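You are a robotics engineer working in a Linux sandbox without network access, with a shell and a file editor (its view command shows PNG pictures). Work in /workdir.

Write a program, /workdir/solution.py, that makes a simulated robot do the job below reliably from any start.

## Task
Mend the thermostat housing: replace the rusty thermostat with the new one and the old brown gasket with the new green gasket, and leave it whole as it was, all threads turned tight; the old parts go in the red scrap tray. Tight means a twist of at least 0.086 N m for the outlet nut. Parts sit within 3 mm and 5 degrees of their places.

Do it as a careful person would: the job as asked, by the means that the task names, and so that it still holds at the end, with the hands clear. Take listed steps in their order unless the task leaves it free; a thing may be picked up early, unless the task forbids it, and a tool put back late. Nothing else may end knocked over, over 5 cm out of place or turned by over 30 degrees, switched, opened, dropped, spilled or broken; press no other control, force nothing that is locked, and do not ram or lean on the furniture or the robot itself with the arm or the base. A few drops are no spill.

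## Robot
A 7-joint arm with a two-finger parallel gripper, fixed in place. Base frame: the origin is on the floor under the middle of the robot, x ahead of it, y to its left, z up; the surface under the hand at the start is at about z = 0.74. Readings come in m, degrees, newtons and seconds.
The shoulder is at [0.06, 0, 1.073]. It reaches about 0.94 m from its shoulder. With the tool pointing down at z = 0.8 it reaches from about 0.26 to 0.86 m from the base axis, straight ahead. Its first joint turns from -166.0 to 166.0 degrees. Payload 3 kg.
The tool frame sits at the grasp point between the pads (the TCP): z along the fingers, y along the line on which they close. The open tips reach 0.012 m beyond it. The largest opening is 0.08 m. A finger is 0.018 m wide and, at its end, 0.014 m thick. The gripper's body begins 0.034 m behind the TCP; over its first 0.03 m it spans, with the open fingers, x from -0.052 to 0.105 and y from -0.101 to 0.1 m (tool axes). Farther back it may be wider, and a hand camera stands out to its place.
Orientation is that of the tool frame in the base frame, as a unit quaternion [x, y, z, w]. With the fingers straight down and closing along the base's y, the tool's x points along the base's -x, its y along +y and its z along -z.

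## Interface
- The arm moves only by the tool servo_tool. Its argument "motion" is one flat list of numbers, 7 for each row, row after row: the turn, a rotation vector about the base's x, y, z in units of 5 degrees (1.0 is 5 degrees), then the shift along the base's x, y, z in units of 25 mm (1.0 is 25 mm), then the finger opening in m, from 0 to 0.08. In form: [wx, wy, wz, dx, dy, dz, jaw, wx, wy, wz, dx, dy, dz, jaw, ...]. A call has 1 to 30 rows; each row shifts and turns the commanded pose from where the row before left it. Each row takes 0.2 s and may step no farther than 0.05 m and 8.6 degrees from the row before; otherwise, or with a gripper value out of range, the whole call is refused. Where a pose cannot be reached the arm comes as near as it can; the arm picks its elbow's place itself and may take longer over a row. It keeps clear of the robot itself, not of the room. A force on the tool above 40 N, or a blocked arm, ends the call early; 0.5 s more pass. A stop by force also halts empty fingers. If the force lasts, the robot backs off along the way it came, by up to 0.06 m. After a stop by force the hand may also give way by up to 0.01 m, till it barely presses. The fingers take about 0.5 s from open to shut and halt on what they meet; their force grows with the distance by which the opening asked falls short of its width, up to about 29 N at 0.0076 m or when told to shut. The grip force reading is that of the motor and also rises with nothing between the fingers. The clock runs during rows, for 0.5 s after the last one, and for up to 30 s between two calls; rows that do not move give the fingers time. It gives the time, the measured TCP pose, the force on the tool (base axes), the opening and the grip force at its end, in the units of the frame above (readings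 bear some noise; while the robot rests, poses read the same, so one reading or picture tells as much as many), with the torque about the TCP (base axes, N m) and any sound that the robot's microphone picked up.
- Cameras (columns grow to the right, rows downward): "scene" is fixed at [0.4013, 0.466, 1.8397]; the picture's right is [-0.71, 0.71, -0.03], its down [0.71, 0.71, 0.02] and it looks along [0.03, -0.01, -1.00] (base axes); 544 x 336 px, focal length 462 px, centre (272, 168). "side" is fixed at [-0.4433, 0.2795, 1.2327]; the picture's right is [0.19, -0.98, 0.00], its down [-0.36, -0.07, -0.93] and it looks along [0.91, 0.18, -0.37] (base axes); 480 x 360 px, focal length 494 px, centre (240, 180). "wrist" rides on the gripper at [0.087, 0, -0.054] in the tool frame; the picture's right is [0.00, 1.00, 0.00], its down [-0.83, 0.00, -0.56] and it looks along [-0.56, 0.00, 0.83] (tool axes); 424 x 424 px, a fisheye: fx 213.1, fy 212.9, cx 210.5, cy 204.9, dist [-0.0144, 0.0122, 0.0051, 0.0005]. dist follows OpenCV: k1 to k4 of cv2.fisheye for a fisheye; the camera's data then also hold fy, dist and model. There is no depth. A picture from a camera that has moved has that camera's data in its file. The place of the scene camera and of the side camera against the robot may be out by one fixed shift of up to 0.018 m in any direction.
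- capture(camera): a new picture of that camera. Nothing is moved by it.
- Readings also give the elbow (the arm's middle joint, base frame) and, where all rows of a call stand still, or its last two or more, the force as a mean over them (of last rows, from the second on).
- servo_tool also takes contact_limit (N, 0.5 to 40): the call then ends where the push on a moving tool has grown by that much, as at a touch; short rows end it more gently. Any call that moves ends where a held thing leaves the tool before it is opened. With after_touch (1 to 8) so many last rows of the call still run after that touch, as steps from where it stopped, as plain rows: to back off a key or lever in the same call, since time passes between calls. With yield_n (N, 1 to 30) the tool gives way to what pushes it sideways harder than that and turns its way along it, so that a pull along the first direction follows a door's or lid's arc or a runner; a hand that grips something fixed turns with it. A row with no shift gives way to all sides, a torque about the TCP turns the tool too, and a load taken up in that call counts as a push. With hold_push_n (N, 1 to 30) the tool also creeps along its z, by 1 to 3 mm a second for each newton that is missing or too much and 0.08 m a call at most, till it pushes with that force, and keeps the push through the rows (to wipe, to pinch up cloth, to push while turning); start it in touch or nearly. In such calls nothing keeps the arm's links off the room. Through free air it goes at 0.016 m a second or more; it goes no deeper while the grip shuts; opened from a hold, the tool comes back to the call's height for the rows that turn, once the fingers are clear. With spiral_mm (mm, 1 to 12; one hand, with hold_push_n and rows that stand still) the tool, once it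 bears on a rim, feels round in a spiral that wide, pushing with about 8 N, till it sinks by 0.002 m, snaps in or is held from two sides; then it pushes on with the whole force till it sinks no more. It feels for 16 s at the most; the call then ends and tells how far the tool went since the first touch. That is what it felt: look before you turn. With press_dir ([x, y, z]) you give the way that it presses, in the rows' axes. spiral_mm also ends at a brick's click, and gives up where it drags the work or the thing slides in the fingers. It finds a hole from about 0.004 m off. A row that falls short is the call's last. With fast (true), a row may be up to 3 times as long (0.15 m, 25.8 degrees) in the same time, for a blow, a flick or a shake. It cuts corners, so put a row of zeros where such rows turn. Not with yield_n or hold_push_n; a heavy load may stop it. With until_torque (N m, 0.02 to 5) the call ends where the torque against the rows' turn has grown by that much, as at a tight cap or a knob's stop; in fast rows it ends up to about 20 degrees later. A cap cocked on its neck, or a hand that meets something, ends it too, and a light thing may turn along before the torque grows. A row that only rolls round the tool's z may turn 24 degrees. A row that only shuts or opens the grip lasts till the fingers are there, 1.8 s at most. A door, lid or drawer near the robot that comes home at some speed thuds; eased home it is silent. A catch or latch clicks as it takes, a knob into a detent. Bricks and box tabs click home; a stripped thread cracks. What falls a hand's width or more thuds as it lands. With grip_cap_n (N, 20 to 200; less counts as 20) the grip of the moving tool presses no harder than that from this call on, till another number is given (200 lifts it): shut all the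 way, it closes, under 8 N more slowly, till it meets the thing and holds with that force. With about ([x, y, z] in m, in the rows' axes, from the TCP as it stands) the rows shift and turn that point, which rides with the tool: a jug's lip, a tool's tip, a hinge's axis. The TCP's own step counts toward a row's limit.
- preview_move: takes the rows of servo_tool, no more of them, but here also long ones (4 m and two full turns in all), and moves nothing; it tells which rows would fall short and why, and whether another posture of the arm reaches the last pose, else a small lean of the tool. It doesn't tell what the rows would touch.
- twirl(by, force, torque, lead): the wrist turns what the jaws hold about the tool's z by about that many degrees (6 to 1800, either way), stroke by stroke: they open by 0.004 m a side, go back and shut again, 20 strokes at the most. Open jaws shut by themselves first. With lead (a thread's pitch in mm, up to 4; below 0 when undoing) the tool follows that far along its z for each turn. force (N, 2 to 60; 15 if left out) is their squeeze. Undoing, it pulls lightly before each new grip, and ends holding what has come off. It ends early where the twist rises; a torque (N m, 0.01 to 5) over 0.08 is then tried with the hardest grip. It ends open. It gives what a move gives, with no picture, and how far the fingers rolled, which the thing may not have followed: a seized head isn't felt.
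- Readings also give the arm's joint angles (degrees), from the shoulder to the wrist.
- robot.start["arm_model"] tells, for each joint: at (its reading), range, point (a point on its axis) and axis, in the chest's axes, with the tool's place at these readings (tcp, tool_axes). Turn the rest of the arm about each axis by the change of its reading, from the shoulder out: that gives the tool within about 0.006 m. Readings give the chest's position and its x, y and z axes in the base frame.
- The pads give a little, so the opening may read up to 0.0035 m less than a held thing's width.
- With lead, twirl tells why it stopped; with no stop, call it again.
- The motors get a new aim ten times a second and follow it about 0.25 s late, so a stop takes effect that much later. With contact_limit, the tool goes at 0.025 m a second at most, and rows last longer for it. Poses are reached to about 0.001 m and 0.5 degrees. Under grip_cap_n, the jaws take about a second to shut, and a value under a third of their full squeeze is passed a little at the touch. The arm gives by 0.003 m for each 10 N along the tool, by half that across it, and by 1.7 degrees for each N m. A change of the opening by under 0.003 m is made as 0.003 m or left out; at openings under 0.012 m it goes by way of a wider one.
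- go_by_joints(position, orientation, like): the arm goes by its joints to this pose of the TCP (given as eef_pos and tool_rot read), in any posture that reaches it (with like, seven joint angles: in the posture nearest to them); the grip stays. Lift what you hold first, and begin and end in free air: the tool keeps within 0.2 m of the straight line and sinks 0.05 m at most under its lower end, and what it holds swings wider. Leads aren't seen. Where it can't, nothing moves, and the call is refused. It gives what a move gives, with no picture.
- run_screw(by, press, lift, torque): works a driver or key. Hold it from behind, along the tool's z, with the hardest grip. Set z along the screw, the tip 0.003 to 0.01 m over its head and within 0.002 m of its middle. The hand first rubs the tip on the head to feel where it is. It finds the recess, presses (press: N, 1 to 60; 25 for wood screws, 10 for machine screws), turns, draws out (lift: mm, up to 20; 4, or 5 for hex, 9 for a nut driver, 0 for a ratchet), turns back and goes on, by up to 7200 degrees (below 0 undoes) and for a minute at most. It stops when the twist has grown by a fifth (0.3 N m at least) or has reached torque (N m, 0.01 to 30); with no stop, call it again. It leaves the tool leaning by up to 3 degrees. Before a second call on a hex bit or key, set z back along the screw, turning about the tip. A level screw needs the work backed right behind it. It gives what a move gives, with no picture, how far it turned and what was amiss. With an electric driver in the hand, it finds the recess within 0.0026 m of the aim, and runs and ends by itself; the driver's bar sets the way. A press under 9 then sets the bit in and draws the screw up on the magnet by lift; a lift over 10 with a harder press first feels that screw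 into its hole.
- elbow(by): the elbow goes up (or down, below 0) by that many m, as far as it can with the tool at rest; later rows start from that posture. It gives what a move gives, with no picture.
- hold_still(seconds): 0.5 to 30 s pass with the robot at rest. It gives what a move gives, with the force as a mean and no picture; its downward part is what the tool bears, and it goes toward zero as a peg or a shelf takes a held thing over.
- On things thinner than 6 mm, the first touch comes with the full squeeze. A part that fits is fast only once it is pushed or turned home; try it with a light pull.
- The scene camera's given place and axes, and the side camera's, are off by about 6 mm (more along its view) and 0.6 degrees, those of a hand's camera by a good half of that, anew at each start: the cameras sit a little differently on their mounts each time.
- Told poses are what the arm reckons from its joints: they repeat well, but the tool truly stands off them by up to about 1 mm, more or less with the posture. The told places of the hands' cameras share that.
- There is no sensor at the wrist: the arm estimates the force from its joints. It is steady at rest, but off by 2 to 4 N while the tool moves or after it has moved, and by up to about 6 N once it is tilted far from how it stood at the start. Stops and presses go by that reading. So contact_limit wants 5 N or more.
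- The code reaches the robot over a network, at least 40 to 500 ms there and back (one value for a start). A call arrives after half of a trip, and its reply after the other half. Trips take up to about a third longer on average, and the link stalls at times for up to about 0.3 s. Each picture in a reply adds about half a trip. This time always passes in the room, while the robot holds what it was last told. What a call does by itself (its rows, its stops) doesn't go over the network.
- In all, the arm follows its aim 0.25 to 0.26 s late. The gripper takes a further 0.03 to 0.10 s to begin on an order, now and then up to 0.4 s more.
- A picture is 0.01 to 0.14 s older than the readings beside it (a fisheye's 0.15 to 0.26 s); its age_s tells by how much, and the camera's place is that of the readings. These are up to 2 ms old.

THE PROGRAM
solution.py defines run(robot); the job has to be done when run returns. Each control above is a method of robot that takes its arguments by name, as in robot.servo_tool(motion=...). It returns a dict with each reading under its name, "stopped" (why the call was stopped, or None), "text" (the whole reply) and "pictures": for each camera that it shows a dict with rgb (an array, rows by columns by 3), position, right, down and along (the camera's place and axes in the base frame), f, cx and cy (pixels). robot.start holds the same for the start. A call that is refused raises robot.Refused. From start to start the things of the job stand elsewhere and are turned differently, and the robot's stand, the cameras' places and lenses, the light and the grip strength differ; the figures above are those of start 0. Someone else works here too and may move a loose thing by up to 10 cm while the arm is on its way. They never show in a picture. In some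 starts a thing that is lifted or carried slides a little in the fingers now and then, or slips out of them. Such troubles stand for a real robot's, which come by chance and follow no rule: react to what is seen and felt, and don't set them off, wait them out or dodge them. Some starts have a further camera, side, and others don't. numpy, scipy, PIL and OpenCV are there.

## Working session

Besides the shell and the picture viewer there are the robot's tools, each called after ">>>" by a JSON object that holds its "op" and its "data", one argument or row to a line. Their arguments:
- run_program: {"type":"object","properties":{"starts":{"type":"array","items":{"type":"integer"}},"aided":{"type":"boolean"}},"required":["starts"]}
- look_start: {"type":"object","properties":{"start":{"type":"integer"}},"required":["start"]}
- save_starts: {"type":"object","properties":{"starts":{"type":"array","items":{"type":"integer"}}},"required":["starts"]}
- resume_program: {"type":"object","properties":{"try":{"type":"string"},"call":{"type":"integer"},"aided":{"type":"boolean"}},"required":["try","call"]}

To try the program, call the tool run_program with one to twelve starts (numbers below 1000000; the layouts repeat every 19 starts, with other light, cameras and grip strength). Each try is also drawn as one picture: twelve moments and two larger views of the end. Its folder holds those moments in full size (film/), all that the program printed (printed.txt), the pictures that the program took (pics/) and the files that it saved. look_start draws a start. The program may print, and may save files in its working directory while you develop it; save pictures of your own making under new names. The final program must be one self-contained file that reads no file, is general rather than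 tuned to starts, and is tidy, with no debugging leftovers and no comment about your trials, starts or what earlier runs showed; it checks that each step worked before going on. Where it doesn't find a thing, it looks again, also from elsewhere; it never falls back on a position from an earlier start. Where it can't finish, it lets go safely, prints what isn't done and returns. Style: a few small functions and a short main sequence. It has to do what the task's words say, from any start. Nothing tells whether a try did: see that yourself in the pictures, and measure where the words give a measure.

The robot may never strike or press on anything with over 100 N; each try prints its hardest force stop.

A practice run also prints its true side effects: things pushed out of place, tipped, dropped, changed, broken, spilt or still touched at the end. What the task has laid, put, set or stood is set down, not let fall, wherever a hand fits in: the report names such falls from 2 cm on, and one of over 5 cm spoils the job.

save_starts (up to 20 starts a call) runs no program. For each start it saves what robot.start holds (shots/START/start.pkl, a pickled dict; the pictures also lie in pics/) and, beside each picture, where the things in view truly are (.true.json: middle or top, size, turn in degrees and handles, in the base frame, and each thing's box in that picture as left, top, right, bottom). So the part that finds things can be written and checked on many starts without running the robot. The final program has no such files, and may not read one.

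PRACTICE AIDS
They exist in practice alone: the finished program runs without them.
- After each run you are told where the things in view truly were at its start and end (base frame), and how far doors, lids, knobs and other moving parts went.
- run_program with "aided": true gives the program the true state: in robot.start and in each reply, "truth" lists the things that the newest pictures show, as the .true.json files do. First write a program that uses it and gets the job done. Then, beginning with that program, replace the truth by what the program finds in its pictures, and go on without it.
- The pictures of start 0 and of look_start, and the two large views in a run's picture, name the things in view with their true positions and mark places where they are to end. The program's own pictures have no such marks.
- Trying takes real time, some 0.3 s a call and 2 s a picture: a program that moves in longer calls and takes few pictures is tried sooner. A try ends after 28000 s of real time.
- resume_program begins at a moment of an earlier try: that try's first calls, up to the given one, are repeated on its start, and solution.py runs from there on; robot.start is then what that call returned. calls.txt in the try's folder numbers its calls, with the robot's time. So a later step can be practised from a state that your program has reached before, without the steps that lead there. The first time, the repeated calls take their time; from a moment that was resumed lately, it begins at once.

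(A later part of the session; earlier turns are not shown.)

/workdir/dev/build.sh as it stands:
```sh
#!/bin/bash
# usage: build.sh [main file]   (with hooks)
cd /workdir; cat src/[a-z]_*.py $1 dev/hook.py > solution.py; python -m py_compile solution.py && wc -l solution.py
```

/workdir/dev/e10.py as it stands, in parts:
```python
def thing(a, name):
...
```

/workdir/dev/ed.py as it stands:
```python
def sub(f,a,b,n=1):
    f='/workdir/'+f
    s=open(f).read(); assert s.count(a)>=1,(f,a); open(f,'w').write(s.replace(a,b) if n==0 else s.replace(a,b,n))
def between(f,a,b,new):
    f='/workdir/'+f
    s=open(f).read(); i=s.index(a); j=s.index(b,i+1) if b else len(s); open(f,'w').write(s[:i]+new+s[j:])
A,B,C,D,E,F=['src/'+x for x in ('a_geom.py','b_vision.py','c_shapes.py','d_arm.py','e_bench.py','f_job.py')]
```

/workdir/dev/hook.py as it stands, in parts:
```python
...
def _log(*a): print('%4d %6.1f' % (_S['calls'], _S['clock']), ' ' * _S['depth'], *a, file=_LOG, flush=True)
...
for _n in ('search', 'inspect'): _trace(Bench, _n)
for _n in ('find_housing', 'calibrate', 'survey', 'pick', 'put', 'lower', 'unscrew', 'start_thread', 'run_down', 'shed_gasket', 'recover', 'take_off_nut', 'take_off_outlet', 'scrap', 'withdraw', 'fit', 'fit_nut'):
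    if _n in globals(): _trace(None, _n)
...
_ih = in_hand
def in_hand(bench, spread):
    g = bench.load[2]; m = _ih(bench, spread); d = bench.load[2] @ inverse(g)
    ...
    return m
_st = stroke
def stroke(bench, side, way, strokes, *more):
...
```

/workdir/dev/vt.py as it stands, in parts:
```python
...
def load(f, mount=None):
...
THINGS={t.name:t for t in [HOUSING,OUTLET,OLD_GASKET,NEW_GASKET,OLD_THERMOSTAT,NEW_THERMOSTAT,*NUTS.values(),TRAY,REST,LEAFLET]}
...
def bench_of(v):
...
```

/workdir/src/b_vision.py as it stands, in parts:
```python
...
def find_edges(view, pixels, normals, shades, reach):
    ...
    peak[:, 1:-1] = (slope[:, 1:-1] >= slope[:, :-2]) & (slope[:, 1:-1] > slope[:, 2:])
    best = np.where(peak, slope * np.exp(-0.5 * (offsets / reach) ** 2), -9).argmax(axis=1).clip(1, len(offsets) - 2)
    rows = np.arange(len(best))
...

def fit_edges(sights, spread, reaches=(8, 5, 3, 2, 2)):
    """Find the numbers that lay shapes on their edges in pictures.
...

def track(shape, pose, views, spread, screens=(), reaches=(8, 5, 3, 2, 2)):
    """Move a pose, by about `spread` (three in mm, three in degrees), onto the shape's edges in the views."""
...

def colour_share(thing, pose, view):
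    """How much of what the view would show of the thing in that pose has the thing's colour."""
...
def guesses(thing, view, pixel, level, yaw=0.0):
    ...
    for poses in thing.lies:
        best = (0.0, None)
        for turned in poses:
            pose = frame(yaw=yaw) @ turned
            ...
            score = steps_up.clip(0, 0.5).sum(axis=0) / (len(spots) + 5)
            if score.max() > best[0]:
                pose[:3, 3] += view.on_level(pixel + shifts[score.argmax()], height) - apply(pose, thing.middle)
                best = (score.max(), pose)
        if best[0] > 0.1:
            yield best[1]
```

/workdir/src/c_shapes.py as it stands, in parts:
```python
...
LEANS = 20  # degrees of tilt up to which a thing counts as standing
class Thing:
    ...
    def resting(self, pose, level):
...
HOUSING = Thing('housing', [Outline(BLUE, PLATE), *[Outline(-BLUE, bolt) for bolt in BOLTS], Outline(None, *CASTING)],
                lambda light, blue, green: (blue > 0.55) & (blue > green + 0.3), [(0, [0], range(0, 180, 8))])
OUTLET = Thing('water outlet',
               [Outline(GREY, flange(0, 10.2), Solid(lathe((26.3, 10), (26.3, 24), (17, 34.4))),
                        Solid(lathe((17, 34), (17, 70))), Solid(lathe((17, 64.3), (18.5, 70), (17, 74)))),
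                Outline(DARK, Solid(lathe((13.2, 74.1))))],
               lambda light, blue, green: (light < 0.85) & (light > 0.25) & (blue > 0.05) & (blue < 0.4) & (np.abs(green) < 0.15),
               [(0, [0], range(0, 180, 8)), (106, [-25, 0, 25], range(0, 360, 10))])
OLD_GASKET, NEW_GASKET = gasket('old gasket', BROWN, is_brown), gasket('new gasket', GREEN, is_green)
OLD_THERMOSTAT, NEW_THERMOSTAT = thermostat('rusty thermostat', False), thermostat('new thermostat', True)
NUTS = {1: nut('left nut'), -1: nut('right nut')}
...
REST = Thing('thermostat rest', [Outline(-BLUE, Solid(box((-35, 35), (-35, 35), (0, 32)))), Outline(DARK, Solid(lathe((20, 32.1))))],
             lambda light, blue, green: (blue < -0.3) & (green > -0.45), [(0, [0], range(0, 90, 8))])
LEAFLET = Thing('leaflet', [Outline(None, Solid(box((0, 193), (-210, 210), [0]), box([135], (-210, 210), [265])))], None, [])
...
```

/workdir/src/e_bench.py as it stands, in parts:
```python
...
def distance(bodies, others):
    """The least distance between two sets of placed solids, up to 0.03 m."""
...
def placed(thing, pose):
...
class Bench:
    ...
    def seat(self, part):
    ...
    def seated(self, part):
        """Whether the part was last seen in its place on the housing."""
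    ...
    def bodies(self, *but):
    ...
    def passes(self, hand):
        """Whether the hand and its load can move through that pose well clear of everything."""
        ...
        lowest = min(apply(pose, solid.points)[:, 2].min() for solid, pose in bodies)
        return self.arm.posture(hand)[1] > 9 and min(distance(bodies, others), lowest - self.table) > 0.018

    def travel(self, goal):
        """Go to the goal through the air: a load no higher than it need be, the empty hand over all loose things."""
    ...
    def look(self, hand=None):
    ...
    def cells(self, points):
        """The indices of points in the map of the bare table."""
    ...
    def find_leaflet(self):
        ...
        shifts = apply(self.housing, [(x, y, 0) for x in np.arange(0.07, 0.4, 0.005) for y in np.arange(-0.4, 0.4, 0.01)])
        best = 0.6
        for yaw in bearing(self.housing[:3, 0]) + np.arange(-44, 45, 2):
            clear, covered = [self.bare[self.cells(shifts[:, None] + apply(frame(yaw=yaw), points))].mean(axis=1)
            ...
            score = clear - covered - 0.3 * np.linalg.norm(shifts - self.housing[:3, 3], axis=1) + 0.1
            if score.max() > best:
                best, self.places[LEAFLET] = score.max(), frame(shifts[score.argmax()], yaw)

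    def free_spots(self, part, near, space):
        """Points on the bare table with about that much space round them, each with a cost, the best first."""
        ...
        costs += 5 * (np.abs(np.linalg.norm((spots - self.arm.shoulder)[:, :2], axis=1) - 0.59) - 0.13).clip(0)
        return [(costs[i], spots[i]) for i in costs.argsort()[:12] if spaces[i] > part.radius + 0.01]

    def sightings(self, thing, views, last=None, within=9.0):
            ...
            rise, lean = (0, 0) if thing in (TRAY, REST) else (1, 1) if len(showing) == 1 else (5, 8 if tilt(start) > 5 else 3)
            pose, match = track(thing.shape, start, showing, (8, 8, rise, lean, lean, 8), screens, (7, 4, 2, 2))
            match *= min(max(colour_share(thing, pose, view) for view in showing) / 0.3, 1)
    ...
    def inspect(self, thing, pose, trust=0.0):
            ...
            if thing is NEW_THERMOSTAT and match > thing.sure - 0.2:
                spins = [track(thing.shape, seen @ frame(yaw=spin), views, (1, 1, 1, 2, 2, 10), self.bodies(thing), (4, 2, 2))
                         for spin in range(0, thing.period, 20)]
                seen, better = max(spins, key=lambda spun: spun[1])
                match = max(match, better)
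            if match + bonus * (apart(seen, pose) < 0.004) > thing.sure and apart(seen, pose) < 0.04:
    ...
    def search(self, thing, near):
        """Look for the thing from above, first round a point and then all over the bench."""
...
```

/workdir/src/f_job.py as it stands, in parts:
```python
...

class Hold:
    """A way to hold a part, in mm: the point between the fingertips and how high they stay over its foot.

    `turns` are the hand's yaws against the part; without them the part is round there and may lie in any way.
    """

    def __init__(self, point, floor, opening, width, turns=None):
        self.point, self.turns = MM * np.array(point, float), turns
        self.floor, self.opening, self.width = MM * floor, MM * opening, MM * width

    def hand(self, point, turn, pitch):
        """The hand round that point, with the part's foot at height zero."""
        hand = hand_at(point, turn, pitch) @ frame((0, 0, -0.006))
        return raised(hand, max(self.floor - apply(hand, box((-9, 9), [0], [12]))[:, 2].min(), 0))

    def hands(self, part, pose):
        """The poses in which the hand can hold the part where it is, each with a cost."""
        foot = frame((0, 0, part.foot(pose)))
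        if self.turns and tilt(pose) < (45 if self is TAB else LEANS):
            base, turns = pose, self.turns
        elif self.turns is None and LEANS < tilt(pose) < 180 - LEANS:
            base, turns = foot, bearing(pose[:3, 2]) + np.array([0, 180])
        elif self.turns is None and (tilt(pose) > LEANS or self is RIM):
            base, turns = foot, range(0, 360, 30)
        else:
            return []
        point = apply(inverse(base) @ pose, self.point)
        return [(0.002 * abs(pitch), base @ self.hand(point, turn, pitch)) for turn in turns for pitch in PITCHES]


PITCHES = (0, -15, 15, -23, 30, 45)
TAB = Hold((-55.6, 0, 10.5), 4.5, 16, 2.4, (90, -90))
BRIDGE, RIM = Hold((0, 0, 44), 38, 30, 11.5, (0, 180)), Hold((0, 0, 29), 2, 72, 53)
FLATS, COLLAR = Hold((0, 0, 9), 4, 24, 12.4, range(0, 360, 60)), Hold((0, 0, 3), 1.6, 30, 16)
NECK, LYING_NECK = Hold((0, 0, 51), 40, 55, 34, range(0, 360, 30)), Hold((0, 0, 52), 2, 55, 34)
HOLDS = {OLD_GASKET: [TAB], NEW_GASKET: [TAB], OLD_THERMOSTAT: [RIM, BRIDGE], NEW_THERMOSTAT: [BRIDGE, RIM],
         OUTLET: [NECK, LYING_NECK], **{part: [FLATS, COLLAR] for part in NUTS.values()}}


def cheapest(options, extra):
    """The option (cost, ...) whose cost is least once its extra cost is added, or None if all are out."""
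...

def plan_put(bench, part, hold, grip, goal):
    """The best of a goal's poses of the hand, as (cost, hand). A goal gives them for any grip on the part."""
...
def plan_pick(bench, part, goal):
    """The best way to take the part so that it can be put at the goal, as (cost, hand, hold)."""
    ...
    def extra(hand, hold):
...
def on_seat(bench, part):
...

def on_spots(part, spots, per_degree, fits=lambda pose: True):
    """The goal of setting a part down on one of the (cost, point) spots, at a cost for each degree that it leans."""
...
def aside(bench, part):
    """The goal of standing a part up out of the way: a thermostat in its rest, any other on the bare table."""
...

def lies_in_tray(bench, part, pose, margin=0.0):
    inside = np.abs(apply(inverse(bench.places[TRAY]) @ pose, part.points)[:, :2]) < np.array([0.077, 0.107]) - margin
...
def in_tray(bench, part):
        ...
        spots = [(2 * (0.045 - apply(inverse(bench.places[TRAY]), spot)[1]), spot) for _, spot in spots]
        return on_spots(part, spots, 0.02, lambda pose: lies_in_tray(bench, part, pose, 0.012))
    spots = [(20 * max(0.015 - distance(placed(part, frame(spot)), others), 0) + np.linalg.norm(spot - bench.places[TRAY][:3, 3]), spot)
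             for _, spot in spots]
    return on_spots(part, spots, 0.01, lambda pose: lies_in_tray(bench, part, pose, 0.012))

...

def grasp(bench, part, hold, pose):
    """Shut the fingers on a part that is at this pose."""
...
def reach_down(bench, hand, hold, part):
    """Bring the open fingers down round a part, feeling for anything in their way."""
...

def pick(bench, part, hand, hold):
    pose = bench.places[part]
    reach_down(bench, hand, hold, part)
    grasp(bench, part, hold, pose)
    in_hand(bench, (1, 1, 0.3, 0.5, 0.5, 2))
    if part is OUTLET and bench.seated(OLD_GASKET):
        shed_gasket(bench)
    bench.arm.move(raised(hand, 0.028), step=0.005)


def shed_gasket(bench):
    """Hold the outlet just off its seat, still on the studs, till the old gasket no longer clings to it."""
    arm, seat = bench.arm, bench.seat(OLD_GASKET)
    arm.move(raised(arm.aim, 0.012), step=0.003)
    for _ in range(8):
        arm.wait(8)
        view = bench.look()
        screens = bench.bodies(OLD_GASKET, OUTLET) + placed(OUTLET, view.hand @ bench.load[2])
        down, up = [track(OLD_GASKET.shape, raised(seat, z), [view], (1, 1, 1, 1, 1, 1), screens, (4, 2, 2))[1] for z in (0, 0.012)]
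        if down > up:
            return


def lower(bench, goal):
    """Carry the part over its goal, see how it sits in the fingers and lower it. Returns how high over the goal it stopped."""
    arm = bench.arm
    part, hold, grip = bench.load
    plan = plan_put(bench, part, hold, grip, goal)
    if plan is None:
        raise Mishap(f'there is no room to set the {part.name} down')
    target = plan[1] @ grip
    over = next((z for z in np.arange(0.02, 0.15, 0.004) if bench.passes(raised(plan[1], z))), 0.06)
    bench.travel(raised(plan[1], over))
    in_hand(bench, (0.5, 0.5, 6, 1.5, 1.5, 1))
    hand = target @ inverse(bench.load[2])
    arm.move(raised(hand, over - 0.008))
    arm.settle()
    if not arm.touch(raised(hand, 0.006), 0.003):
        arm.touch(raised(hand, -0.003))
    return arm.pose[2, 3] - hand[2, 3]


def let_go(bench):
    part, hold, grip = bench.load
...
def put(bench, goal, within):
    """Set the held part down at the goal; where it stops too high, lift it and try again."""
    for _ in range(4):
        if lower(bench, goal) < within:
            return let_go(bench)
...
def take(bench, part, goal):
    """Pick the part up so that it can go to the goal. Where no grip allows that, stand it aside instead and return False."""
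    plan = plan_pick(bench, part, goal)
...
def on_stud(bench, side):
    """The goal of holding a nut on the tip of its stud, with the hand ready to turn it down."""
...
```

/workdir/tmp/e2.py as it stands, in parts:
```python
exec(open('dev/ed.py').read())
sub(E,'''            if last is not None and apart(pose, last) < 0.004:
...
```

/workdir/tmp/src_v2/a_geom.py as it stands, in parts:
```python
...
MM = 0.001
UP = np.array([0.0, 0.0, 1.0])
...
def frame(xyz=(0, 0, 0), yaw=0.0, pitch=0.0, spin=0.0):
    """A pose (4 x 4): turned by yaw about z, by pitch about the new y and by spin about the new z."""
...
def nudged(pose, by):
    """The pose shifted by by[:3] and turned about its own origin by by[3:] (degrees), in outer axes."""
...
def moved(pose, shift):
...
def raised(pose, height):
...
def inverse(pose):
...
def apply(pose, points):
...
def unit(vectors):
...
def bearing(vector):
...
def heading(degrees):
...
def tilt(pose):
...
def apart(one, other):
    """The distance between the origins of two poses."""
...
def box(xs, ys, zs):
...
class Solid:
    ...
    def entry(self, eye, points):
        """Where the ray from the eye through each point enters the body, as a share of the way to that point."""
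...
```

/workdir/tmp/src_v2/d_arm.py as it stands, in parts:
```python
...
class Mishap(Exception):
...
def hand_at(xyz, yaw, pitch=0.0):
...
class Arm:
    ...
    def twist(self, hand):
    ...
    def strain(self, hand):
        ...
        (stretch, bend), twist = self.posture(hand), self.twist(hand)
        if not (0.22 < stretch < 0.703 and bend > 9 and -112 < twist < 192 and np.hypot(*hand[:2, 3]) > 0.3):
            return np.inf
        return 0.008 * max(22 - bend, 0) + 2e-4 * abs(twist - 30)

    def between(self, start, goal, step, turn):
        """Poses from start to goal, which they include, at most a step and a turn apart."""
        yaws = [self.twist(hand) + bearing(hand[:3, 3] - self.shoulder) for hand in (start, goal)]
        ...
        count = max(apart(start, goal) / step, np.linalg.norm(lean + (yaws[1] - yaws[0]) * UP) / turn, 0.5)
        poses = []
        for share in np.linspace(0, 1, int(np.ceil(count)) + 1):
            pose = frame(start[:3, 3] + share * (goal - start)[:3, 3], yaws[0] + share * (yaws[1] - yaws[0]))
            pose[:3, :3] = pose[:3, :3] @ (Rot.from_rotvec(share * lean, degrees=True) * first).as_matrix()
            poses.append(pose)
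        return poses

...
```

```bash
cd /workdir && cat > dev/mc.py <<'E'
exec(open('/workdir/dev/vt.py').read())
import re,time
def view_at(run,pattern):
    L=open(f'/workdir/runs/{run}/log.txt').read().split('\n')
    for i,l in enumerate(L):
        if re.search(pattern,l):
            for k in L[i:]:
                m=re.search(r'look v(\d+)',k)
                if m: return load(f'/workdir/runs/{run}/v{m[1]}.pkl')
def trial(b,part,goal):
    if plan_pick(b,part,goal) is not None: return 'direct'
    return 'aside' if plan_pick(b,part,aside(b,part)) is not None else 'NONE'
def scatter(b,part,home,rng,lie,reach=(0.04,0.10)):
    for _ in range(200):
        c=apply(home,part.middle)+rng.uniform(*reach)*heading(rng.uniform(0,360))
        p=part.resting(frame(yaw=rng.uniform(0,360),pitch=lie[0],spin=rng.uniform(*lie[1])),b.table); p[:2,3]+=(c-apply(p,part.middle))[:2]
        others=b.bodies(part)
        if distance(placed(part,p),others)>0.002 and min(o.distance(apply(inverse(at)@p,[part.middle]))[0] for o,at in others)>0.002 and b.bare[b.cells(c)]: return p
E
cat > tmp/mc1.py <<'E'
exec(open('/workdir/dev/mc.py').read())
import collections
rng=np.random.default_rng(1)
kind=sys.argv[1]; N=int(sys.argv[2])
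pat,part,lie={'g':('> fit +new_gasket',NEW_GASKET,(0,(0,1))),'t':('> fit +new_thermostat',NEW_THERMOSTAT,(0,(0,1))),'tt':('> fit +new_thermostat',NEW_THERMOSTAT,(61,(0,180))),'o':('> fit +water',OUTLET,(0,(0,1))),'ol':('> fit +water',OUTLET,(106,(-1,1))),'n':('> fit_nut +1',NUTS[1],(0,(0,1))),'nl':('> fit_nut +1',NUTS[1],(100,(30,31))),'nu':('> fit_nut +1',NUTS[1],(180,(0,1)))}[kind]
tot=collections.Counter(); t0=time.time()
for run in sorted(os.path.basename(r) for r in glob.glob('runs/015_start*'))+['014_start0','014_start5','014_start18']:
    v=view_at(run,pat)
    if v is None: continue
    b=bench_of(v); home=b.places[part]; bad=[]
    for i in range(N):
        p=scatter(b,part,home,rng,lie)
        if p is None: continue
        b.places[part]=p; r=trial(b,part,on_stud(b,1) if kind[0]=='n' else on_seat(b,part)); tot[r]+=1
        if r=='NONE':
            c=apply(p,part.middle); near=min((distance(placed(part,p),placed(t,q)),t.name) for t,q in b.places.items() if t is not part)
            bad.append('(R%.2f %s %.0f)'%(np.linalg.norm((c-b.arm.shoulder)[:2]),near[1][-6:] if near[0]<0.03 else '',near[0]*1000))
    if bad: print(run,len(bad),*bad[:6])
print(kind,dict(tot),round(time.time()-t0))
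E
(for k in g t tt; do OMP_NUM_THREADS=1 timeout 500 python tmp/mc1.py $k 12; done > tmp/o1.txt 2>&1 &  for k in n nl nu o ol; do OMP_NUM_THREADS=1 timeout 300 python tmp/mc1.py $k 8; done > tmp/o2.txt 2>&1; wait); cat tmp/o1.txt tmp/o2.txt
```

```text
015_start10 1 (R0.58 t rest 14)
015_start17 7 (R0.87  30) (R0.86  30) (R0.92  30) (R0.88  30) (R0.80  30) (R0.93  30)
015_start3 3 (R0.83  30) (R0.84  30) (R0.86  30)
015_start7 3 (R0.67 eaflet 15) (R0.64 ousing 6) (R0.66 eaflet 23)
015_start8 1 (R0.55  30)
014_start5 1 (R0.77  30)
g {'direct': 164, 'NONE': 16} 5
015_start6 1 (R0.87 eaflet 5)
014_start18 2 (R0.87  30) (R0.87  30)
t {'direct': 168, 'aside': 9, 'NONE': 3} 11
015_start1 3 (R0.78  30) (R0.77  30) (R0.67 ousing 10)
015_start10 10 (R0.55 ousing 21) (R0.61 p tray 16) (R0.70 ousing 10) (R0.65 p tray 15) (R0.54  30) (R0.57 ousing 5)
015_start11 7 (R0.73  30) (R0.73  30) (R0.73  30) (R0.78  30) (R0.70 ousing 25) (R0.76  30)
015_start12 7 (R0.70 p tray 19) (R0.57 ousing 6) (R0.68 ousing 3) (R0.69 p tray 6) (R0.70 ousing 10) (R0.72 ousing 23)
015_start17 4 (R0.53  30) (R0.53  30) (R0.58 ft nut 24) (R0.49  30)
015_start2 8 (R0.67 outlet 24) (R0.62  30) (R0.69 ousing 21) (R0.71 p tray 2) (R0.64  30) (R0.66  30)
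015_start3 7 (R0.60  30) (R0.57 outlet 26) (R0.63 ousing 29) (R0.63  30) (R0.65 ousing 7) (R0.59  30)
015_start4 6 (R0.77  30) (R0.74 gasket 22) (R0.79  30) (R0.79  30) (R0.79  30) (R0.86  30)
015_start6 10 (R0.84 eaflet 25) (R0.82  30) (R0.80  30) (R0.85 eaflet 16) (R0.75  30) (R0.73  30)
015_start7 5 (R0.60 t rest 18) (R0.69  30) (R0.76 eaflet 14) (R0.72  30) (R0.72  30)
015_start8 1 (R0.57 t rest 3)
015_start9 10 (R0.76 ousing 19) (R0.76  30) (R0.77 p tray 8) (R0.74 p tray 15) (R0.69 p tray 20) (R0.76  30)
014_start0 4 (R0.41  30) (R0.48 ht nut 29) (R0.51  30) (R0.47  30)
014_start5 6 (R0.76  30) (R0.75  30) (R0.63 t rest 2) (R0.74 ousing 12) (R0.72 ousing 15) (R0.69 t rest 28)
014_start18 7 (R0.84  30) (R0.87  30) (R0.86  30) (R0.79  30) (R0.84  30) (R0.76  30)
tt {'NONE': 95, 'aside': 85} 22
015_start11 1 (R0.56 ousing 10)
015_start4 3 (R0.55 ousing 19) (R0.57 ousing 4) (R0.56 ousing 21)
015_start6 1 (R0.56 ousing 11)
015_start8 1 (R0.50 p tray 8)
015_start9 2 (R0.55 ousing 23) (R0.55 ousing 26)
014_start18 1 (R0.55 ousing 12)
n {'direct': 83, 'aside': 20, 'NONE': 9} 28
015_start10 2 (R0.44 ht nut 16) (R0.55  30)
015_start11 3 (R0.55  30) (R0.56 ousing 8) (R0.57 ousing 18)
015_start12 4 (R0.44  30) (R0.47  30) (R0.44  30) (R0.51 ousing 25)
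015_start2 1 (R0.64  30)
015_start4 7 (R0.53  30) (R0.53  30) (R0.55 ousing 18) (R0.62 ousing 19) (R0.57 ousing 3) (R0.56 ousing 20)
015_start6 1 (R0.56 ousing 10)
015_start8 3 (R0.49 p tray 23) (R0.49 p tray 12) (R0.50 p tray 7)
015_start9 2 (R0.55 ousing 22) (R0.55 ousing 27)
014_start0 1 (R0.56 ousing 10)
014_start5 1 (R0.52 ht nut 10)
014_start18 4 (R0.50 ousing 18) (R0.52 t rest 8) (R0.49 ousing 14) (R0.55 ousing 12)
nl {'aside': 83, 'NONE': 29} 145
o {'direct': 112} 17
ol {'aside': 112} 47
```

```bash
cd /workdir && python - <<'E'
import re,glob,collections
for f in sorted(glob.glob('runs/015_start*/log.txt')):
    cur='';out=[]
    for l in open(f):
        m=re.search(r'> (fit|fit_nut|scrap|take_off_nut|take_off_outlet) +(\S*)',l)
        if m: cur=(m[2] or 'outl')[:7]
        m=re.search(r'in_hand match (\S+) shift \[(.*?)\] turn \[(.*?)\]',l)
        if m: last=(float(m[1]),max(abs(float(x)) for x in m[2].split()),max(abs(float(x)) for x in m[3].split()))
        m=re.search(r'= lower +-> (\S+)',l)
        if m and (abs(float(m[1]))>0.0022 or last[1]>1.5 or last[2]>1.5 or last[0]<0.5): out.append('%s:%.1f(m%.2f s%.1f t%.1f)'%(cur,1000*float(m[1]),*last))
    print(f[9:-8],*out[:9])
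E
```

```text
start1 rusty_t:0.2(m0.62 s2.5 t1.0) new_the:-3.3(m0.48 s0.6 t0.2)
start10 old_gas:-0.6(m0.67 s6.6 t0.3) rusty_t:0.4(m0.62 s2.2 t1.4)
start11 rusty_t:0.2(m0.67 s2.2 t1.1) new_gas:19.1(m0.75 s0.9 t1.3)
start12
start17 rusty_t:-0.6(m0.68 s2.5 t0.3)
start2 rusty_t:-0.2(m0.57 s1.6 t0.5)
start3 new_gas:19.6(m0.77 s0.4 t0.6)
start4 rusty_t:0.1(m0.59 s2.4 t0.6) new_the:0.0(m0.72 s5.8 t0.6) new_gas:-1.4(m0.84 s4.2 t0.7)
start6 rusty_t:-0.0(m0.68 s2.5 t1.2) new_gas:18.5(m0.75 s1.0 t1.4) new_gas:19.5(m0.75 s2.8 t0.1) water_o:10.5(m0.09 s0.0 t0.0) water_o:10.5(m0.12 s0.0 t0.0) water_o:11.0(m0.11 s0.0 t0.0) water_o:10.7(m0.12 s0.0 t0.0) water_o:3.7(m0.73 s10.0 t0.6) water_o:0.1(m0.65 s2.8 t0.7)
start7 rusty_t:-0.2(m0.61 s2.8 t1.5)
start8 rusty_t:-0.6(m0.61 s3.0 t1.2) water_o:29.9(m0.11 s0.0 t0.0) water_o:30.4(m0.18 s0.0 t0.0) water_o:30.4(m0.16 s0.0 t0.0) water_o:30.4(m0.07 s0.0 t0.0) water_o:10.8(m0.03 s0.0 t0.0)
start9 rusty_t:-0.2(m0.45 s2.9 t1.2) new_gas:20.3(m0.77 s0.2 t0.1)
```

```bash
cd /workdir && cat > tmp/t9.py <<'E'
exec(open('dev/vt.py').read())
import re
for f in sorted(glob.glob('runs/015_start*/log.txt')):
    cur='';pend=None
    for l in open(f):
        m=re.search(r'> (fit|fit_nut|scrap|take_off_nut|take_off_outlet) +(\S*)',l)
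        if m: cur=m[2]
        m=re.search(r'look v(\d+)',l)
        if m: n=int(m[1]); stop=None
        m=re.search(r'stop: .*?\[(.*?)\]',l)
        if m: stop=np.array(eval(m[1]))
        m=re.search(r'= lower +-> (\S+)',l)
        if m and cur==sys.argv[1]:
            v=load(os.path.dirname(f)+f'/v{n}.pkl'); b=bench_of(v); part=THINGS[v.c['load'][0]]; g=v.c['load'][1]; H=b.housing
            p,mm=track(part.shape,v.hand@g,[v],(0.5,0.5,6,1.5,1.5,1),b.bodies(part),(12,7,4,2,2)); g2=inverse(v.hand)@p
            h2,mh=track(HOUSING.shape,H,[v],(1,1,0,0,0,0.5),placed(part,p),(3,2,2))
            d=inverse(H)@h2; e=inverse(H@inverse(H))@(v.hand@g); dg=inverse(v.hand@g)@p
            hand=b.seat(part)@inverse(g2)
            s='' if stop is None else (1000*H[:3,:3].T@(stop-hand[:3,3]))[:2].round(1)
            print(f[9:-8],'h %.1f'%(1000*float(m[1])),'housing m%.2f'%mh,(1000*d[:2,3]).round(1),'%.2f'%bearing(d[:3,0]),'| grip',(1000*dg[:3,3]).round(1),Rot.from_matrix(dg[:3,:3]).as_rotvec(degrees=True).round(1),'| stop err',s,'tw %.0f'%b.arm.twist(v.hand),'t%.0f'%tilt(v.hand))
E
python tmp/t9.py new_gasket
```

```text
start1 h -1.4 housing m0.82 [-0.4 -0.5] 0.14 | grip [-0.2 -0.4 -0.5] [-0.3 -0.  -0.7] | stop err  tw 95 t179
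start10 h -0.6 housing m0.78 [-0.6 -0.6] -0.23 | grip [-0.8  0.6 -0.1] [-0.  -0.4  1. ] | stop err  tw -99 t180
start11 h 19.1 housing m0.80 [-0.5 -0.5] 0.10 | grip [-0.5 -0.6 -0.9] [-0.4 -1.2 -1.3] | stop err [ 0.7 -0.3] tw 80 t179
start11 h -1.6 housing m0.85 [-0.4 -0.5] 0.03 | grip [-0.3 -0.1  0.4] [-0.4 -0.2 -0.1] | stop err  tw 81 t179
start12 h -0.6 housing m0.81 [-0.5 -0.4] -0.09 | grip [-0.9 -0.4 -0.5] [0.  0.2 0.1] | stop err [-0.1  0.2] tw -106 t179
start2 h -1.2 housing m0.85 [-0.3 -0.3] 0.07 | grip [ 0.1  0.1 -0.7] [ 0.2 -0.   0.4] | stop err  tw 79 t164
start3 h 19.6 housing m0.80 [-0.1 -0.7] 0.02 | grip [-0.4  0.1 -0.2] [-0.6 -0.5 -0.6] | stop err [0.2 0.5] tw 91 t179
start3 h -0.9 housing m0.82 [-0.2 -0.6] 0.17 | grip [ 0.3 -0.3  0.4] [-0.3 -0.3 -0.1] | stop err  tw 91 t179
start4 h -1.4 housing m0.85 [-0.2 -0.6] -0.06 | grip [-0.1 -0.  -4.3] [ 0.3 -0.7  0. ] | stop err  tw 80 t165
start6 h 18.5 housing m0.88 [-0.6 -0.4] 0.10 | grip [-0.1 -1.  -0.7] [-0.5 -1.1 -1.4] | stop err [0.3 0.2] tw 80 t180
start6 h 19.5 housing m0.87 [-0.6 -0.5] 0.11 | grip [-0.3 -0.3 -2.8] [-0.1 -0.1  0.1] | stop err [0.5 0.2] tw 82 t179
start6 h -1.4 housing m0.87 [-0.6 -0.5] 0.05 | grip [-0.1 -0.3  0.4] [-0.3 -0.4 -0.1] | stop err  tw 82 t179
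start7 h -1.5 housing m0.85 [-0.7 -0.8] 0.01 | grip [-0.1 -0.6 -0.8] [-0.5 -1.3 -0.5] | stop err  tw 90 t165
start8 h -1.9 housing m0.86 [-0.8 -0.7] 0.12 | grip [-0.2 -0.3 -1. ] [-0.2 -1.2 -0.2] | stop err [ 0.2 -0.1] tw 90 t165
start9 h 20.3 housing m0.81 [-0.5 -0.2] 0.08 | grip [ 0.2 -0.1 -0.2] [0.1 0.  0. ] | stop err [-0.2  0.2] tw -89 t179
start9 h -0.3 housing m0.78 [-0.5 -0.4] 0.03 | grip [ 0.  -0.2  0.3] [ 0.2 -0.1 -0.1] | stop err [-0.2 -0.6] tw -90 t179
```

```bash
cd /workdir && python tmp/t9.py water_outlet | grep -v -E "h (1[01]|29|30|3)\." | cut -c1-140; python tmp/t9.py 1 | head -12| cut -c1-140; python tmp/t9.py -1 | head -8| cut -c1-140
```

```text
start1 h -0.4 housing m0.87 [-0.1 -0.2] 0.06 | grip [0.3 0.1 0. ] [0.  0.1 0.1] | stop err [ 0.2 -0.1] tw 5 t165
start10 h 0.0 housing m0.84 [-0.2  0.2] 0.15 | grip [-0.4 -0.5 -0.2] [-0.1  0.2 -0. ] | stop err [ 0.8 -0.1] tw -7 t180
start11 h -0.3 housing m0.79 [-0.2  0.1] -0.29 | grip [-0.7  0.4 -0. ] [0.  0.1 0.1] | stop err [ 0.5 -0.2] tw 172 t179
start12 h -0.3 housing m0.91 [ 0.1 -0.1] 0.00 | grip [ 0.4  0.2 -0.1] [0.1 0.1 0.2] | stop err [-0.4  0.2] tw -15 t179
start2 h -0.3 housing m0.90 [-0.  0.] 0.14 | grip [ 0.  -0.7 -0.2] [-0.3  0.2  0.1] | stop err [ 0.6 -0.2] tw -11 t179
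start3 h -0.3 housing m0.88 [-0.1  0.2] 0.07 | grip [-0.  -0.  -0.4] [-0.   0.1 -0.1] | stop err [-0.2 -0.6] tw 1 t180
start4 h -0.1 housing m0.93 [ 0.2 -0.1] 0.03 | grip [ 0.2  0.  -0.3] [-0.1  0.1  0.2] | stop err [ 0.4 -0.2] tw -8 t180
start6 h 0.1 housing m0.90 [-0.1 -0.1] -0.02 | grip [ 0.9 -0.5  2.8] [ 0.1  0.7 -0.4] | stop err [ 0.9 -0.6] tw 172 t180
start7 h -0.2 housing m0.87 [-0.2  0.1] -0.13 | grip [-0.2  0.1 -0.4] [-0.   0.1  0.1] | stop err [ 0.3 -0.3] tw -0 t180
start8 h -0.3 housing m0.90 [-0.2 -0.2] 0.02 | grip [ 0.1 -0.3 -0.2] [-0.1  0.1  0.1] | stop err [-0.1  0.5] tw 1 t179
start9 h -0.3 housing m0.89 [ 0.2 -0.3] 0.03 | grip [ 0.5 -0.6 -0.2] [-0.1  0.  -0.1] | stop err  tw 1 t179
start1 h 0.3 housing m0.45 [ 3.  -0.5] -0.44 | grip [ 0.1  0.3 -0.3] [-0.2 -0.  -0. ] | stop err [-140.3 -151.3] tw 19 t165
start1 h -0.8 housing m0.65 [ 0.2 -0.4] 0.02 | grip [-0.1 -0.4 -0.9] [ 0.2 -0.1  0. ] | stop err [-2.1  0.6] tw 120 t165
start10 h 0.1 housing m0.34 [2.6 0.1] -0.03 | grip [-0.1  0.   0.3] [-0.1 -0.   0. ] | stop err [-159.2  -51.4] tw 4 t165
start10 h 0.4 housing m0.62 [-0.3  0.2] -0.06 | grip [ 0.  -0.2  0.3] [ 0.1 -0.  -0. ] | stop err [-2.3  1.3] tw 107 t165
start11 h -0.0 housing m0.31 [-0.1 -0.4] 0.08 | grip [-0.3 -0.2 -0.3] [ 0.1  0.1 -0. ] | stop err [-159.8  -51.5] tw 4 t165
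start11 h 0.6 housing m0.65 [-0.4  0.3] -0.15 | grip [-0.   0.4  0.6] [-0.3  0.   0. ] | stop err [-2.1  1.8] tw 107 t165
start12 h 0.7 housing m0.67 [ 1.6 -0.7] -0.40 | grip [0.  0.1 0.1] [-0.1  0.   0. ] | stop err [-161.2    9.7] tw 63 t165
start12 h 0.3 housing m0.68 [ 0.2 -0.2] 0.02 | grip [-0.1 -0.   0.4] [ 0. -0. -0.] | stop err [-0.8  0.2] tw 100 t165
start17 h -0.8 housing m0.46 [2.8 0.5] 0.22 | grip [-0.  -0.1 -0.1] [-0.  -0.1  0. ] | stop err [-159.8  -11.7] tw -8 t165
start2 h 0.4 housing m0.33 [ 0.3 -0.2] 0.05 | grip [0.3 0.  0.1] [ 0.   0.1 -0. ] | stop err [-179.7  -91.1] tw 35 t165
start2 h -0.4 housing m0.66 [-0.2 -0.6] -0.01 | grip [ 0.1  0.2 -0.2] [-0.1  0.  -0. ] | stop err [-1.3  1.2] tw 105 t165
start3 h 0.7 housing m0.00 [0. 0.] 0.00 | grip [ 0.1 -0.   0.2] [ 0.  0. -0.] | stop err [-239.6  -91.9] tw 20 t165
start1 h -0.1 housing m0.23 [0.1 0.1] -0.08 | grip [0.1 0.1 0.3] [-0.1  0.4 -0. ] | stop err [-157.3 -130. ] tw 120 t165
start1 h 1.9 housing m0.78 [-0.1  0.5] 0.05 | grip [ 0.1  0.2 -0.2] [-0.1  0.3  0. ] | stop err [ 4.1 -2.9] tw 130 t165
start10 h -0.3 housing m0.00 [0. 0.] -0.00 | grip [-0.1  0.3 -0.1] [-0.2 -0.7  0. ] | stop err [-197.   131.9] tw 114 t165
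start10 h 0.6 housing m0.77 [-0.1  0.6] -0.02 | grip [0.1 0.3 0.5] [-0.3  0.2  0. ] | stop err [ 2.4 -1.9] tw 117 t165
start11 h 0.4 housing m0.00 [0. 0.] 0.00 | grip [-0.1 -0.1  0.3] [ 0.  -0.5  0. ] | stop err [-197.6  130.5] tw 114 t165
start11 h 0.2 housing m0.84 [0.1 0.4] 0.11 | grip [-0.1  0.   0.3] [-0.1 -0.4  0. ] | stop err [ 2.6 -1.7] tw 117 t165
start12 h 0.7 housing m0.00 [0. 0.] 0.00 | grip [0.  0.1 0.5] [-0.  0.  0.] | stop err [-196.7  191.5] tw 112 t165
start12 h -0.3 housing m0.81 [0.1 0.5] -0.06 | grip [-0.1  0.1 -0.3] [ 0.  -0.3 -0. ] | stop err [ 2.7 -1.2] tw 110 t165
```

```bash
cd /workdir && cat > tmp/e3.py <<'E'
exec(open('dev/ed.py').read())
between(B,"def track(","def colour_share",'''def track(shape, pose, views, spread, screens=(), reaches=(8, 5, 3, 2, 2), axes=None):
    """Move a pose onto the shape's edges in the views, by about `spread` (mm along and degrees about the axes).

    Returns the match and the new pose.
    """
    axes = frame(pose[:3, 3]) if axes is None else axes
    local = inverse(axes) @ pose
    sights = [(view, shape, lambda by, seen=inverse(view.pose) @ axes: seen @ nudged(np.eye(4), by) @ local,
               [*view.fingers, *screens]) for view in views]
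    by, match = fit_edges(sights, np.multiply(spread, [MM, MM, MM, 1, 1, 1]), reaches)
    return match, axes @ nudged(np.eye(4), by) @ local


def best(matches):
    return max(matches, key=lambda entry: entry[0])


''')
sub(B,"        best = (0.0, None)\n","        top = (0.0, None)\n")
sub(B,"score.max() > best[0]","score.max() > top[0]"); sub(B,"best = (score.max(), pose)","top = (score.max(), pose)")
sub(B,"        if best[0] > 0.1:\n            yield best[1]","        if top[0] > 0.1:\n            yield top[1]")
sub(B,"    best = np.where(peak, slope","    most = np.where(peak, slope")
s=open(B).read()
i=s.index("    most = np.where(peak"); j=s.index("def fit_edges")
s=s[:i]+s[i:j].replace('best','most')+s[j:]; open(B,'w').write(s)
sub(E,"pose, match = track(thing.shape, start","match, pose = track(thing.shape, start")
sub(E,'''                spins = [track(thing.shape, seen @ frame(yaw=spin), views, (1, 1, 1, 2, 2, 10), self.bodies(thing), (4, 2, 2))
                         for spin in range(0, thing.period, 20)]
                seen, better = max(spins, key=lambda spun: spun[1])
''','''                better, seen = best(track(thing.shape, seen @ frame(yaw=spin), views, (1, 1, 1, 2, 2, 10), self.bodies(thing),
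                                          (4, 2, 2)) for spin in range(0, thing.period, 20))
''')
sub(E,"        best = 0.6\n","        most = 0.6\n"); sub(E,"score.max() > best:","score.max() > most:"); sub(E,"best, self.places[LEAFLET]","most, self.places[LEAFLET]")
sub(E,"lowest - self.table) > 0.018","lowest - self.table) > (0.025 if part else 0.018)")
sub(E,'''        return [(costs[i], spots[i]) for i in costs.argsort()[:12] if spaces[i] > part.radius + 0.01]''','''        return [(costs[i] - costs.min(), spots[i]) for i in costs.argsort()[:12] if spaces[i] > part.radius + 0.01]''')
sub(D,"0.22 < stretch < 0.703","0.22 < stretch < 0.707")
sub(D,"return 0.008 * max(22 - bend, 0) + 2e-4 * abs(twist - 30)","return 0.008 * max(22 - bend, 0) + 5 * max(stretch - 0.69, 0) + 2e-4 * abs(twist - 30)")
sub(D,'''"""Poses from start to goal, which they include, at most a step and a turn apart."""''','''"""Poses from start to goal, about a step and a turn apart, drawn in where they would be out of reach."""''')
sub(D,'''        poses = []
        for share in np.linspace(0, 1, int(np.ceil(count)) + 1):
''','''        poses = [start]
        for share in np.linspace(0, 1, int(np.ceil(count)) + 1)[1:]:
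''')
sub(D,"            poses.append(pose)\n","            poses.append(moved(pose, unit(self.shoulder - pose[:3, 3]) * [1, 1, 0] * 1.2 * max(self.posture(pose)[0] - 0.709, 0)))\n")
between(F,"class Hold:","def plan_put",'''class Hold:
    """A way to hold a part, in mm: the point between the fingertips and how high they stay over its foot.

    `turns` are the hand's yaws against the part; without them the part is round there and may lie in any way.
    At a cost, the hand may be off them by one of the `skews`.
    """

    def __init__(self, point, floor, opening, width, turns=None, skews=(0,)):
        self.point, self.turns, self.skews = MM * np.array(point, float), turns, skews
        self.floor, self.opening, self.width = MM * floor, MM * opening, MM * width

    def hand(self, point, turn, pitch):
        """The hand round that point, with the part's foot at height zero."""
        hand = hand_at(point, turn, pitch) @ frame((0, 0, -0.006))
        return raised(hand, max(self.floor - apply(hand, box((-9, 9), [0], [12]))[:, 2].min(), 0))

    def hands(self, part, pose):
        """The poses in which the hand can hold the part where it is, each with a cost."""
        foot = frame((0, 0, part.foot(pose)))
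        if self.turns and tilt(pose) < (45 if self is TAB else LEANS):
            base, turns = pose, self.turns
        elif self.turns is None and LEANS < tilt(pose) < 180 - LEANS:
            base, turns = foot, bearing(pose[:3, 2]) + np.array([0, 180])
        elif self.turns is None and (tilt(pose) > LEANS or self is RIM):
            base, turns = foot, range(0, 360, 30)
        else:
            return []
        point = apply(inverse(base) @ pose, self.point)
        return [(0.002 * abs(pitch) + 0.015 * abs(skew), base @ self.hand(point, turn + skew, pitch))
                for turn, skew, pitch in itertools.product(turns, self.skews, PITCHES)]


PITCHES = (0, -15, 15, -23, 23, 30, 38, 45, 50)
SKEWS = (0, -10, 10, -20, 20)
TAB = Hold((-55.6, 0, 10.5), 4.5, 18, 2.4, (90, -90), SKEWS)
BRIDGE, RIM = Hold((0, 0, 44), 38, 30, 11.5, (0, 180)), Hold((0, 0, 29), 2, 68, 53, None, SKEWS)
FLATS, COLLAR = Hold((0, 0, 9), 4, 24, 12.4, range(0, 360, 60), (0, -15, 15, 30)), Hold((0, 0, 3), 1.6, 26, 16, None, SKEWS)
NECK, LYING_NECK = Hold((0, 0, 51), 40, 55, 34, range(0, 360, 30)), Hold((0, 0, 52), 2, 55, 34)
HOLDS = {OLD_GASKET: [TAB], NEW_GASKET: [TAB], OLD_THERMOSTAT: [RIM, BRIDGE], NEW_THERMOSTAT: [BRIDGE, RIM],
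         OUTLET: [NECK, LYING_NECK], **{part: [FLATS, COLLAR] for part in NUTS.values()}}


def cheapest(options, extra):
    """The option (cost, ...) whose cost is least once its extra cost is added, or None if all are out."""
    choice, least = None, np.inf
    for cost, *option in sorted(options, key=lambda option: option[0]):
        if cost >= least:
            break
        cost += extra(*option)
        if cost < least:
            choice, least = (cost, *option), cost
    return choice


def awkwardness(bench, hand, hold, part):
    """The cost of a pose of the hand: small where it has room, endless where it has none or is out of reach."""
    strain, room = bench.arm.strain(hand), 1.0
    for height in (0, 0.025, 0.05):
        if strain == np.inf or tilt(hand) < 128 or room < 0.003:
            return np.inf
        room = min(room, bench.room(raised(hand, height), hold.opening, part))
    return np.inf if room < 0.003 else strain + 15 * max(0.015 - room, 0)


''')
between(F,"def on_spots(","def lies_in_tray",'''def on_spots(bench, part, spots, fits=lambda pose: True):
    """The goal of setting a part down on one of the (cost, point) spots: upright, or else leaning across the arm."""
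    def goal(grip):
        hands = []
        for yaw, pitch in itertools.product(range(0, 360, 30), PITCHES):
            hand = hand_at((0, 0, 0), yaw, pitch)
            pose = hand @ grip
            under = np.r_[apply(pose, part.middle * [1, 1, 0.5])[:2], part.foot(pose)]
            tips = apply(hand, box((-9, 9), [0], [12]))[:, 2].min() - under[2]
            for cost, spot in spots:
                shift = spot - under + max(0.0025 - tips, 0) * UP
                if fits(moved(pose, shift)):
                    lengthwise = abs(pose[:2, 2] @ unit(spot[:2]))
                    hands.append((cost + 0.01 * tilt(pose) + 0.3 * lengthwise + 0.001 * abs(pitch), moved(hand, shift)))
        return hands
    return goal


def aside(bench, part):
    """The goal of setting a part down where there is room round it; the new thermostat rather in its rest."""
    near = bench.places[part][:3, 3] if part in (NEW_GASKET, NEW_THERMOSTAT) else apply(bench.housing, (-0.15, 0, 0))
    on_table = on_spots(bench, part, bench.free_spots(part, near, max(0.07 + part.radius, 0.12)))
    if part is not NEW_THERMOSTAT or REST not in bench.places:
        return on_table
    in_rest = on_spots(bench, part, [(0, bench.places[REST][:3, 3] + 0.014 * UP)], lambda pose: tilt(pose) < 22)
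    return lambda grip: in_rest(grip) + [(cost + 1, hand) for cost, hand in on_table(grip)]


''')
sub(F,"on_spots(bench, part,","on_spots(part,",0)
sub(F,"on_spots(part, spots, 0.02, lambda","on_spots(part, spots, lambda"); sub(F,"on_spots(part, spots, 0.01, lambda","on_spots(part, spots, lambda")
between(F,"def in_hand(","def grasp(",'''def in_hand(bench, spread=(0.5, 0.5, 6, 1, 2, 1)):
    """See how the part sits in the fingers; it may have sunk, swung or spun between them. Returns the view."""
    part, hold, grip = bench.load
    view = bench.look()
    pose, screens = view.hand @ grip, bench.bodies(part)
    match, seen = track(part.shape, pose, [view], spread, screens, (12, 7, 4, 2, 2) if spread[2] > 2 else (4, 2, 2), view.hand)
    if match < 0.5:
        starts = [raised(view.hand @ frame(pitch=swing) @ frame(yaw=spin) @ grip, -sunk * MM)
                  for sunk, swing, spin in itertools.product((0, 6, 12), range(-36, 37, 12), (0, -15, 15))]
        better, other = best(track(part.shape, start, [view], (3, 0.5, 4, 1, 6, 8), screens, (10, 5, 3, 2), view.hand)
                             for start in starts)
        match, seen = best([(match, seen), (better - 0.1, other)])
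    if match > 0.3:
        bench.load = part, hold, inverse(view.hand) @ seen
    return view


''')
between(F,"def pick(","def let_go(",'''def pick(bench, part, hand, hold):
    pose = bench.places[part]
    on_studs = part is OUTLET and apart(pose, bench.seat(OUTLET)) < 0.008
    reach_down(bench, hand, hold, part)
    grasp(bench, part, hold, pose)
    in_hand(bench, (1, 1, 0.3, 0.5, 0.5, 2))
    for gasket in (OLD_GASKET, NEW_GASKET):
        if on_studs and bench.seated(gasket):
            shed(bench, gasket)
    bench.arm.move(raised(hand, 0.028), step=0.005)


def shed(bench, gasket):
    """Hold the outlet just off its seat, still on the studs, till the gasket no longer clings to it."""
    arm, seat = bench.arm, bench.seat(gasket)
    arm.move(raised(arm.aim, 0.012), step=0.003)
    for _ in range(12):
        arm.wait(8)
        view = bench.look()
        screens = bench.bodies(gasket, OUTLET) + placed(OUTLET, view.hand @ bench.load[2])
        down, up = [track(gasket.shape, raised(seat, z), [view], [1] * 6, screens, (4, 2, 2))[0] for z in (0, 0.012)]
        if down > up:
            return


def hover(bench, goal):
    """Carry the part over its goal, planning anew if it has shifted in the fingers. Returns the pose it is to get."""
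    for _ in range(4):
        part, hold, grip = bench.load
        plan = plan_put(bench, part, hold, grip, goal)
        if plan is None:
            raise Mishap(f'there is no room to set the {part.name} down')
        over = next((z for z in np.arange(0.02, 0.15, 0.004) if bench.passes(raised(plan[1], z))), 0.06)
        bench.travel(raised(plan[1], over))
        view = in_hand(bench)
        if np.abs(bench.load[2] - grip).max() < 0.06 and apart(bench.load[2], grip) < 0.008:
            break
    target = plan[1] @ grip
    if part is NEW_GASKET:
        screens = placed(part, view.hand @ bench.load[2])
        match, housing = track(HOUSING.shape, bench.housing, [view], (1, 1, 0, 0, 0, 0.3), screens, (3, 2, 2))
        target = housing @ inverse(bench.housing) @ target if match > 0.6 else target
    return target


def lower(bench, goal):
    """Carry the part to its goal and lower it till it touches. Returns how high over the goal it then is."""
    arm, part, target = bench.arm, bench.load[0], hover(bench, goal)
    hand, others = target @ inverse(bench.load[2]), bench.bodies(part)
    free = next(z for z in np.arange(0.006, 0.5, 0.002) if distance(placed(part, raised(target, z)), others) > 0.005)
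    if not arm.touch(raised(hand, free), 0.004):
        arm.settle()
        arm.touch(raised(hand, -0.003))
    if arm.pose[2, 3] - hand[2, 3] > 0.0025:
        in_hand(bench)
    return (arm.pose @ bench.load[2] - target)[2, 3]


''')
sub(F,"    for _ in range(4):\n        if lower(bench, goal) < within:","    for _ in range(5):\n        if lower(bench, goal) < within:")
sub(F,"stand it aside instead and return False","set it aside instead and return False")
sub('dev/hook.py',"'shed_gasket'","'shed'")
between('dev/hook.py',"def in_hand(","_st = stroke",'''_tr = track
def track(*a, **k):
    r = _tr(*a, **k); _S.setdefault('m', []).append(r[0]); return r
def in_hand(bench, *spread):
    g = bench.load[2]; _S['m'] = []; v = _ih(bench, *spread); d = bench.load[2] @ inverse(g)
    _log('in_hand match %.2f' % _S['m'][0], 'wide %.2f' % max(_S['m'][1:]) if len(_S['m']) > 1 else '', 'shift', (1000 * (bench.load[2] - g)[:3, 3]).round(1), 'turn', Rot.from_matrix(d[:3, :3]).as_rotvec(degrees=True).round(1))
    return v
''')
E
python tmp/e3.py && dev/build.sh && (for k in g t tt; do OMP_NUM_THREADS=1 timeout 400 python tmp/mc1.py $k 12; done > tmp/o1.txt 2>&1 &  for k in n nl; do OMP_NUM_THREADS=1 timeout 280 python tmp/mc1.py $k 8; done > tmp/o2.txt 2>&1; wait); cat tmp/o1.txt tmp/o2.txt
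```

```text
1574 solution.py
015_start17 6 (R0.87  30) (R0.92  30) (R0.88  30) (R0.80  30) (R0.93  30) (R0.90  30)
015_start3 3 (R0.83  30) (R0.84  30) (R0.86  30)
015_start7 2 (R0.67 eaflet 15) (R0.66 eaflet 23)
014_start5 1 (R0.77  30)
g {'direct': 167, 'NONE': 12, 'aside': 1} 15
t {'direct': 170, 'aside': 10} 51
015_start11 1 (R0.56 ousing 10)
015_start4 2 (R0.57 ousing 4) (R0.56 ousing 21)
015_start6 1 (R0.56 ousing 11)
n {'direct': 91, 'aside': 17, 'NONE': 4} 77
```

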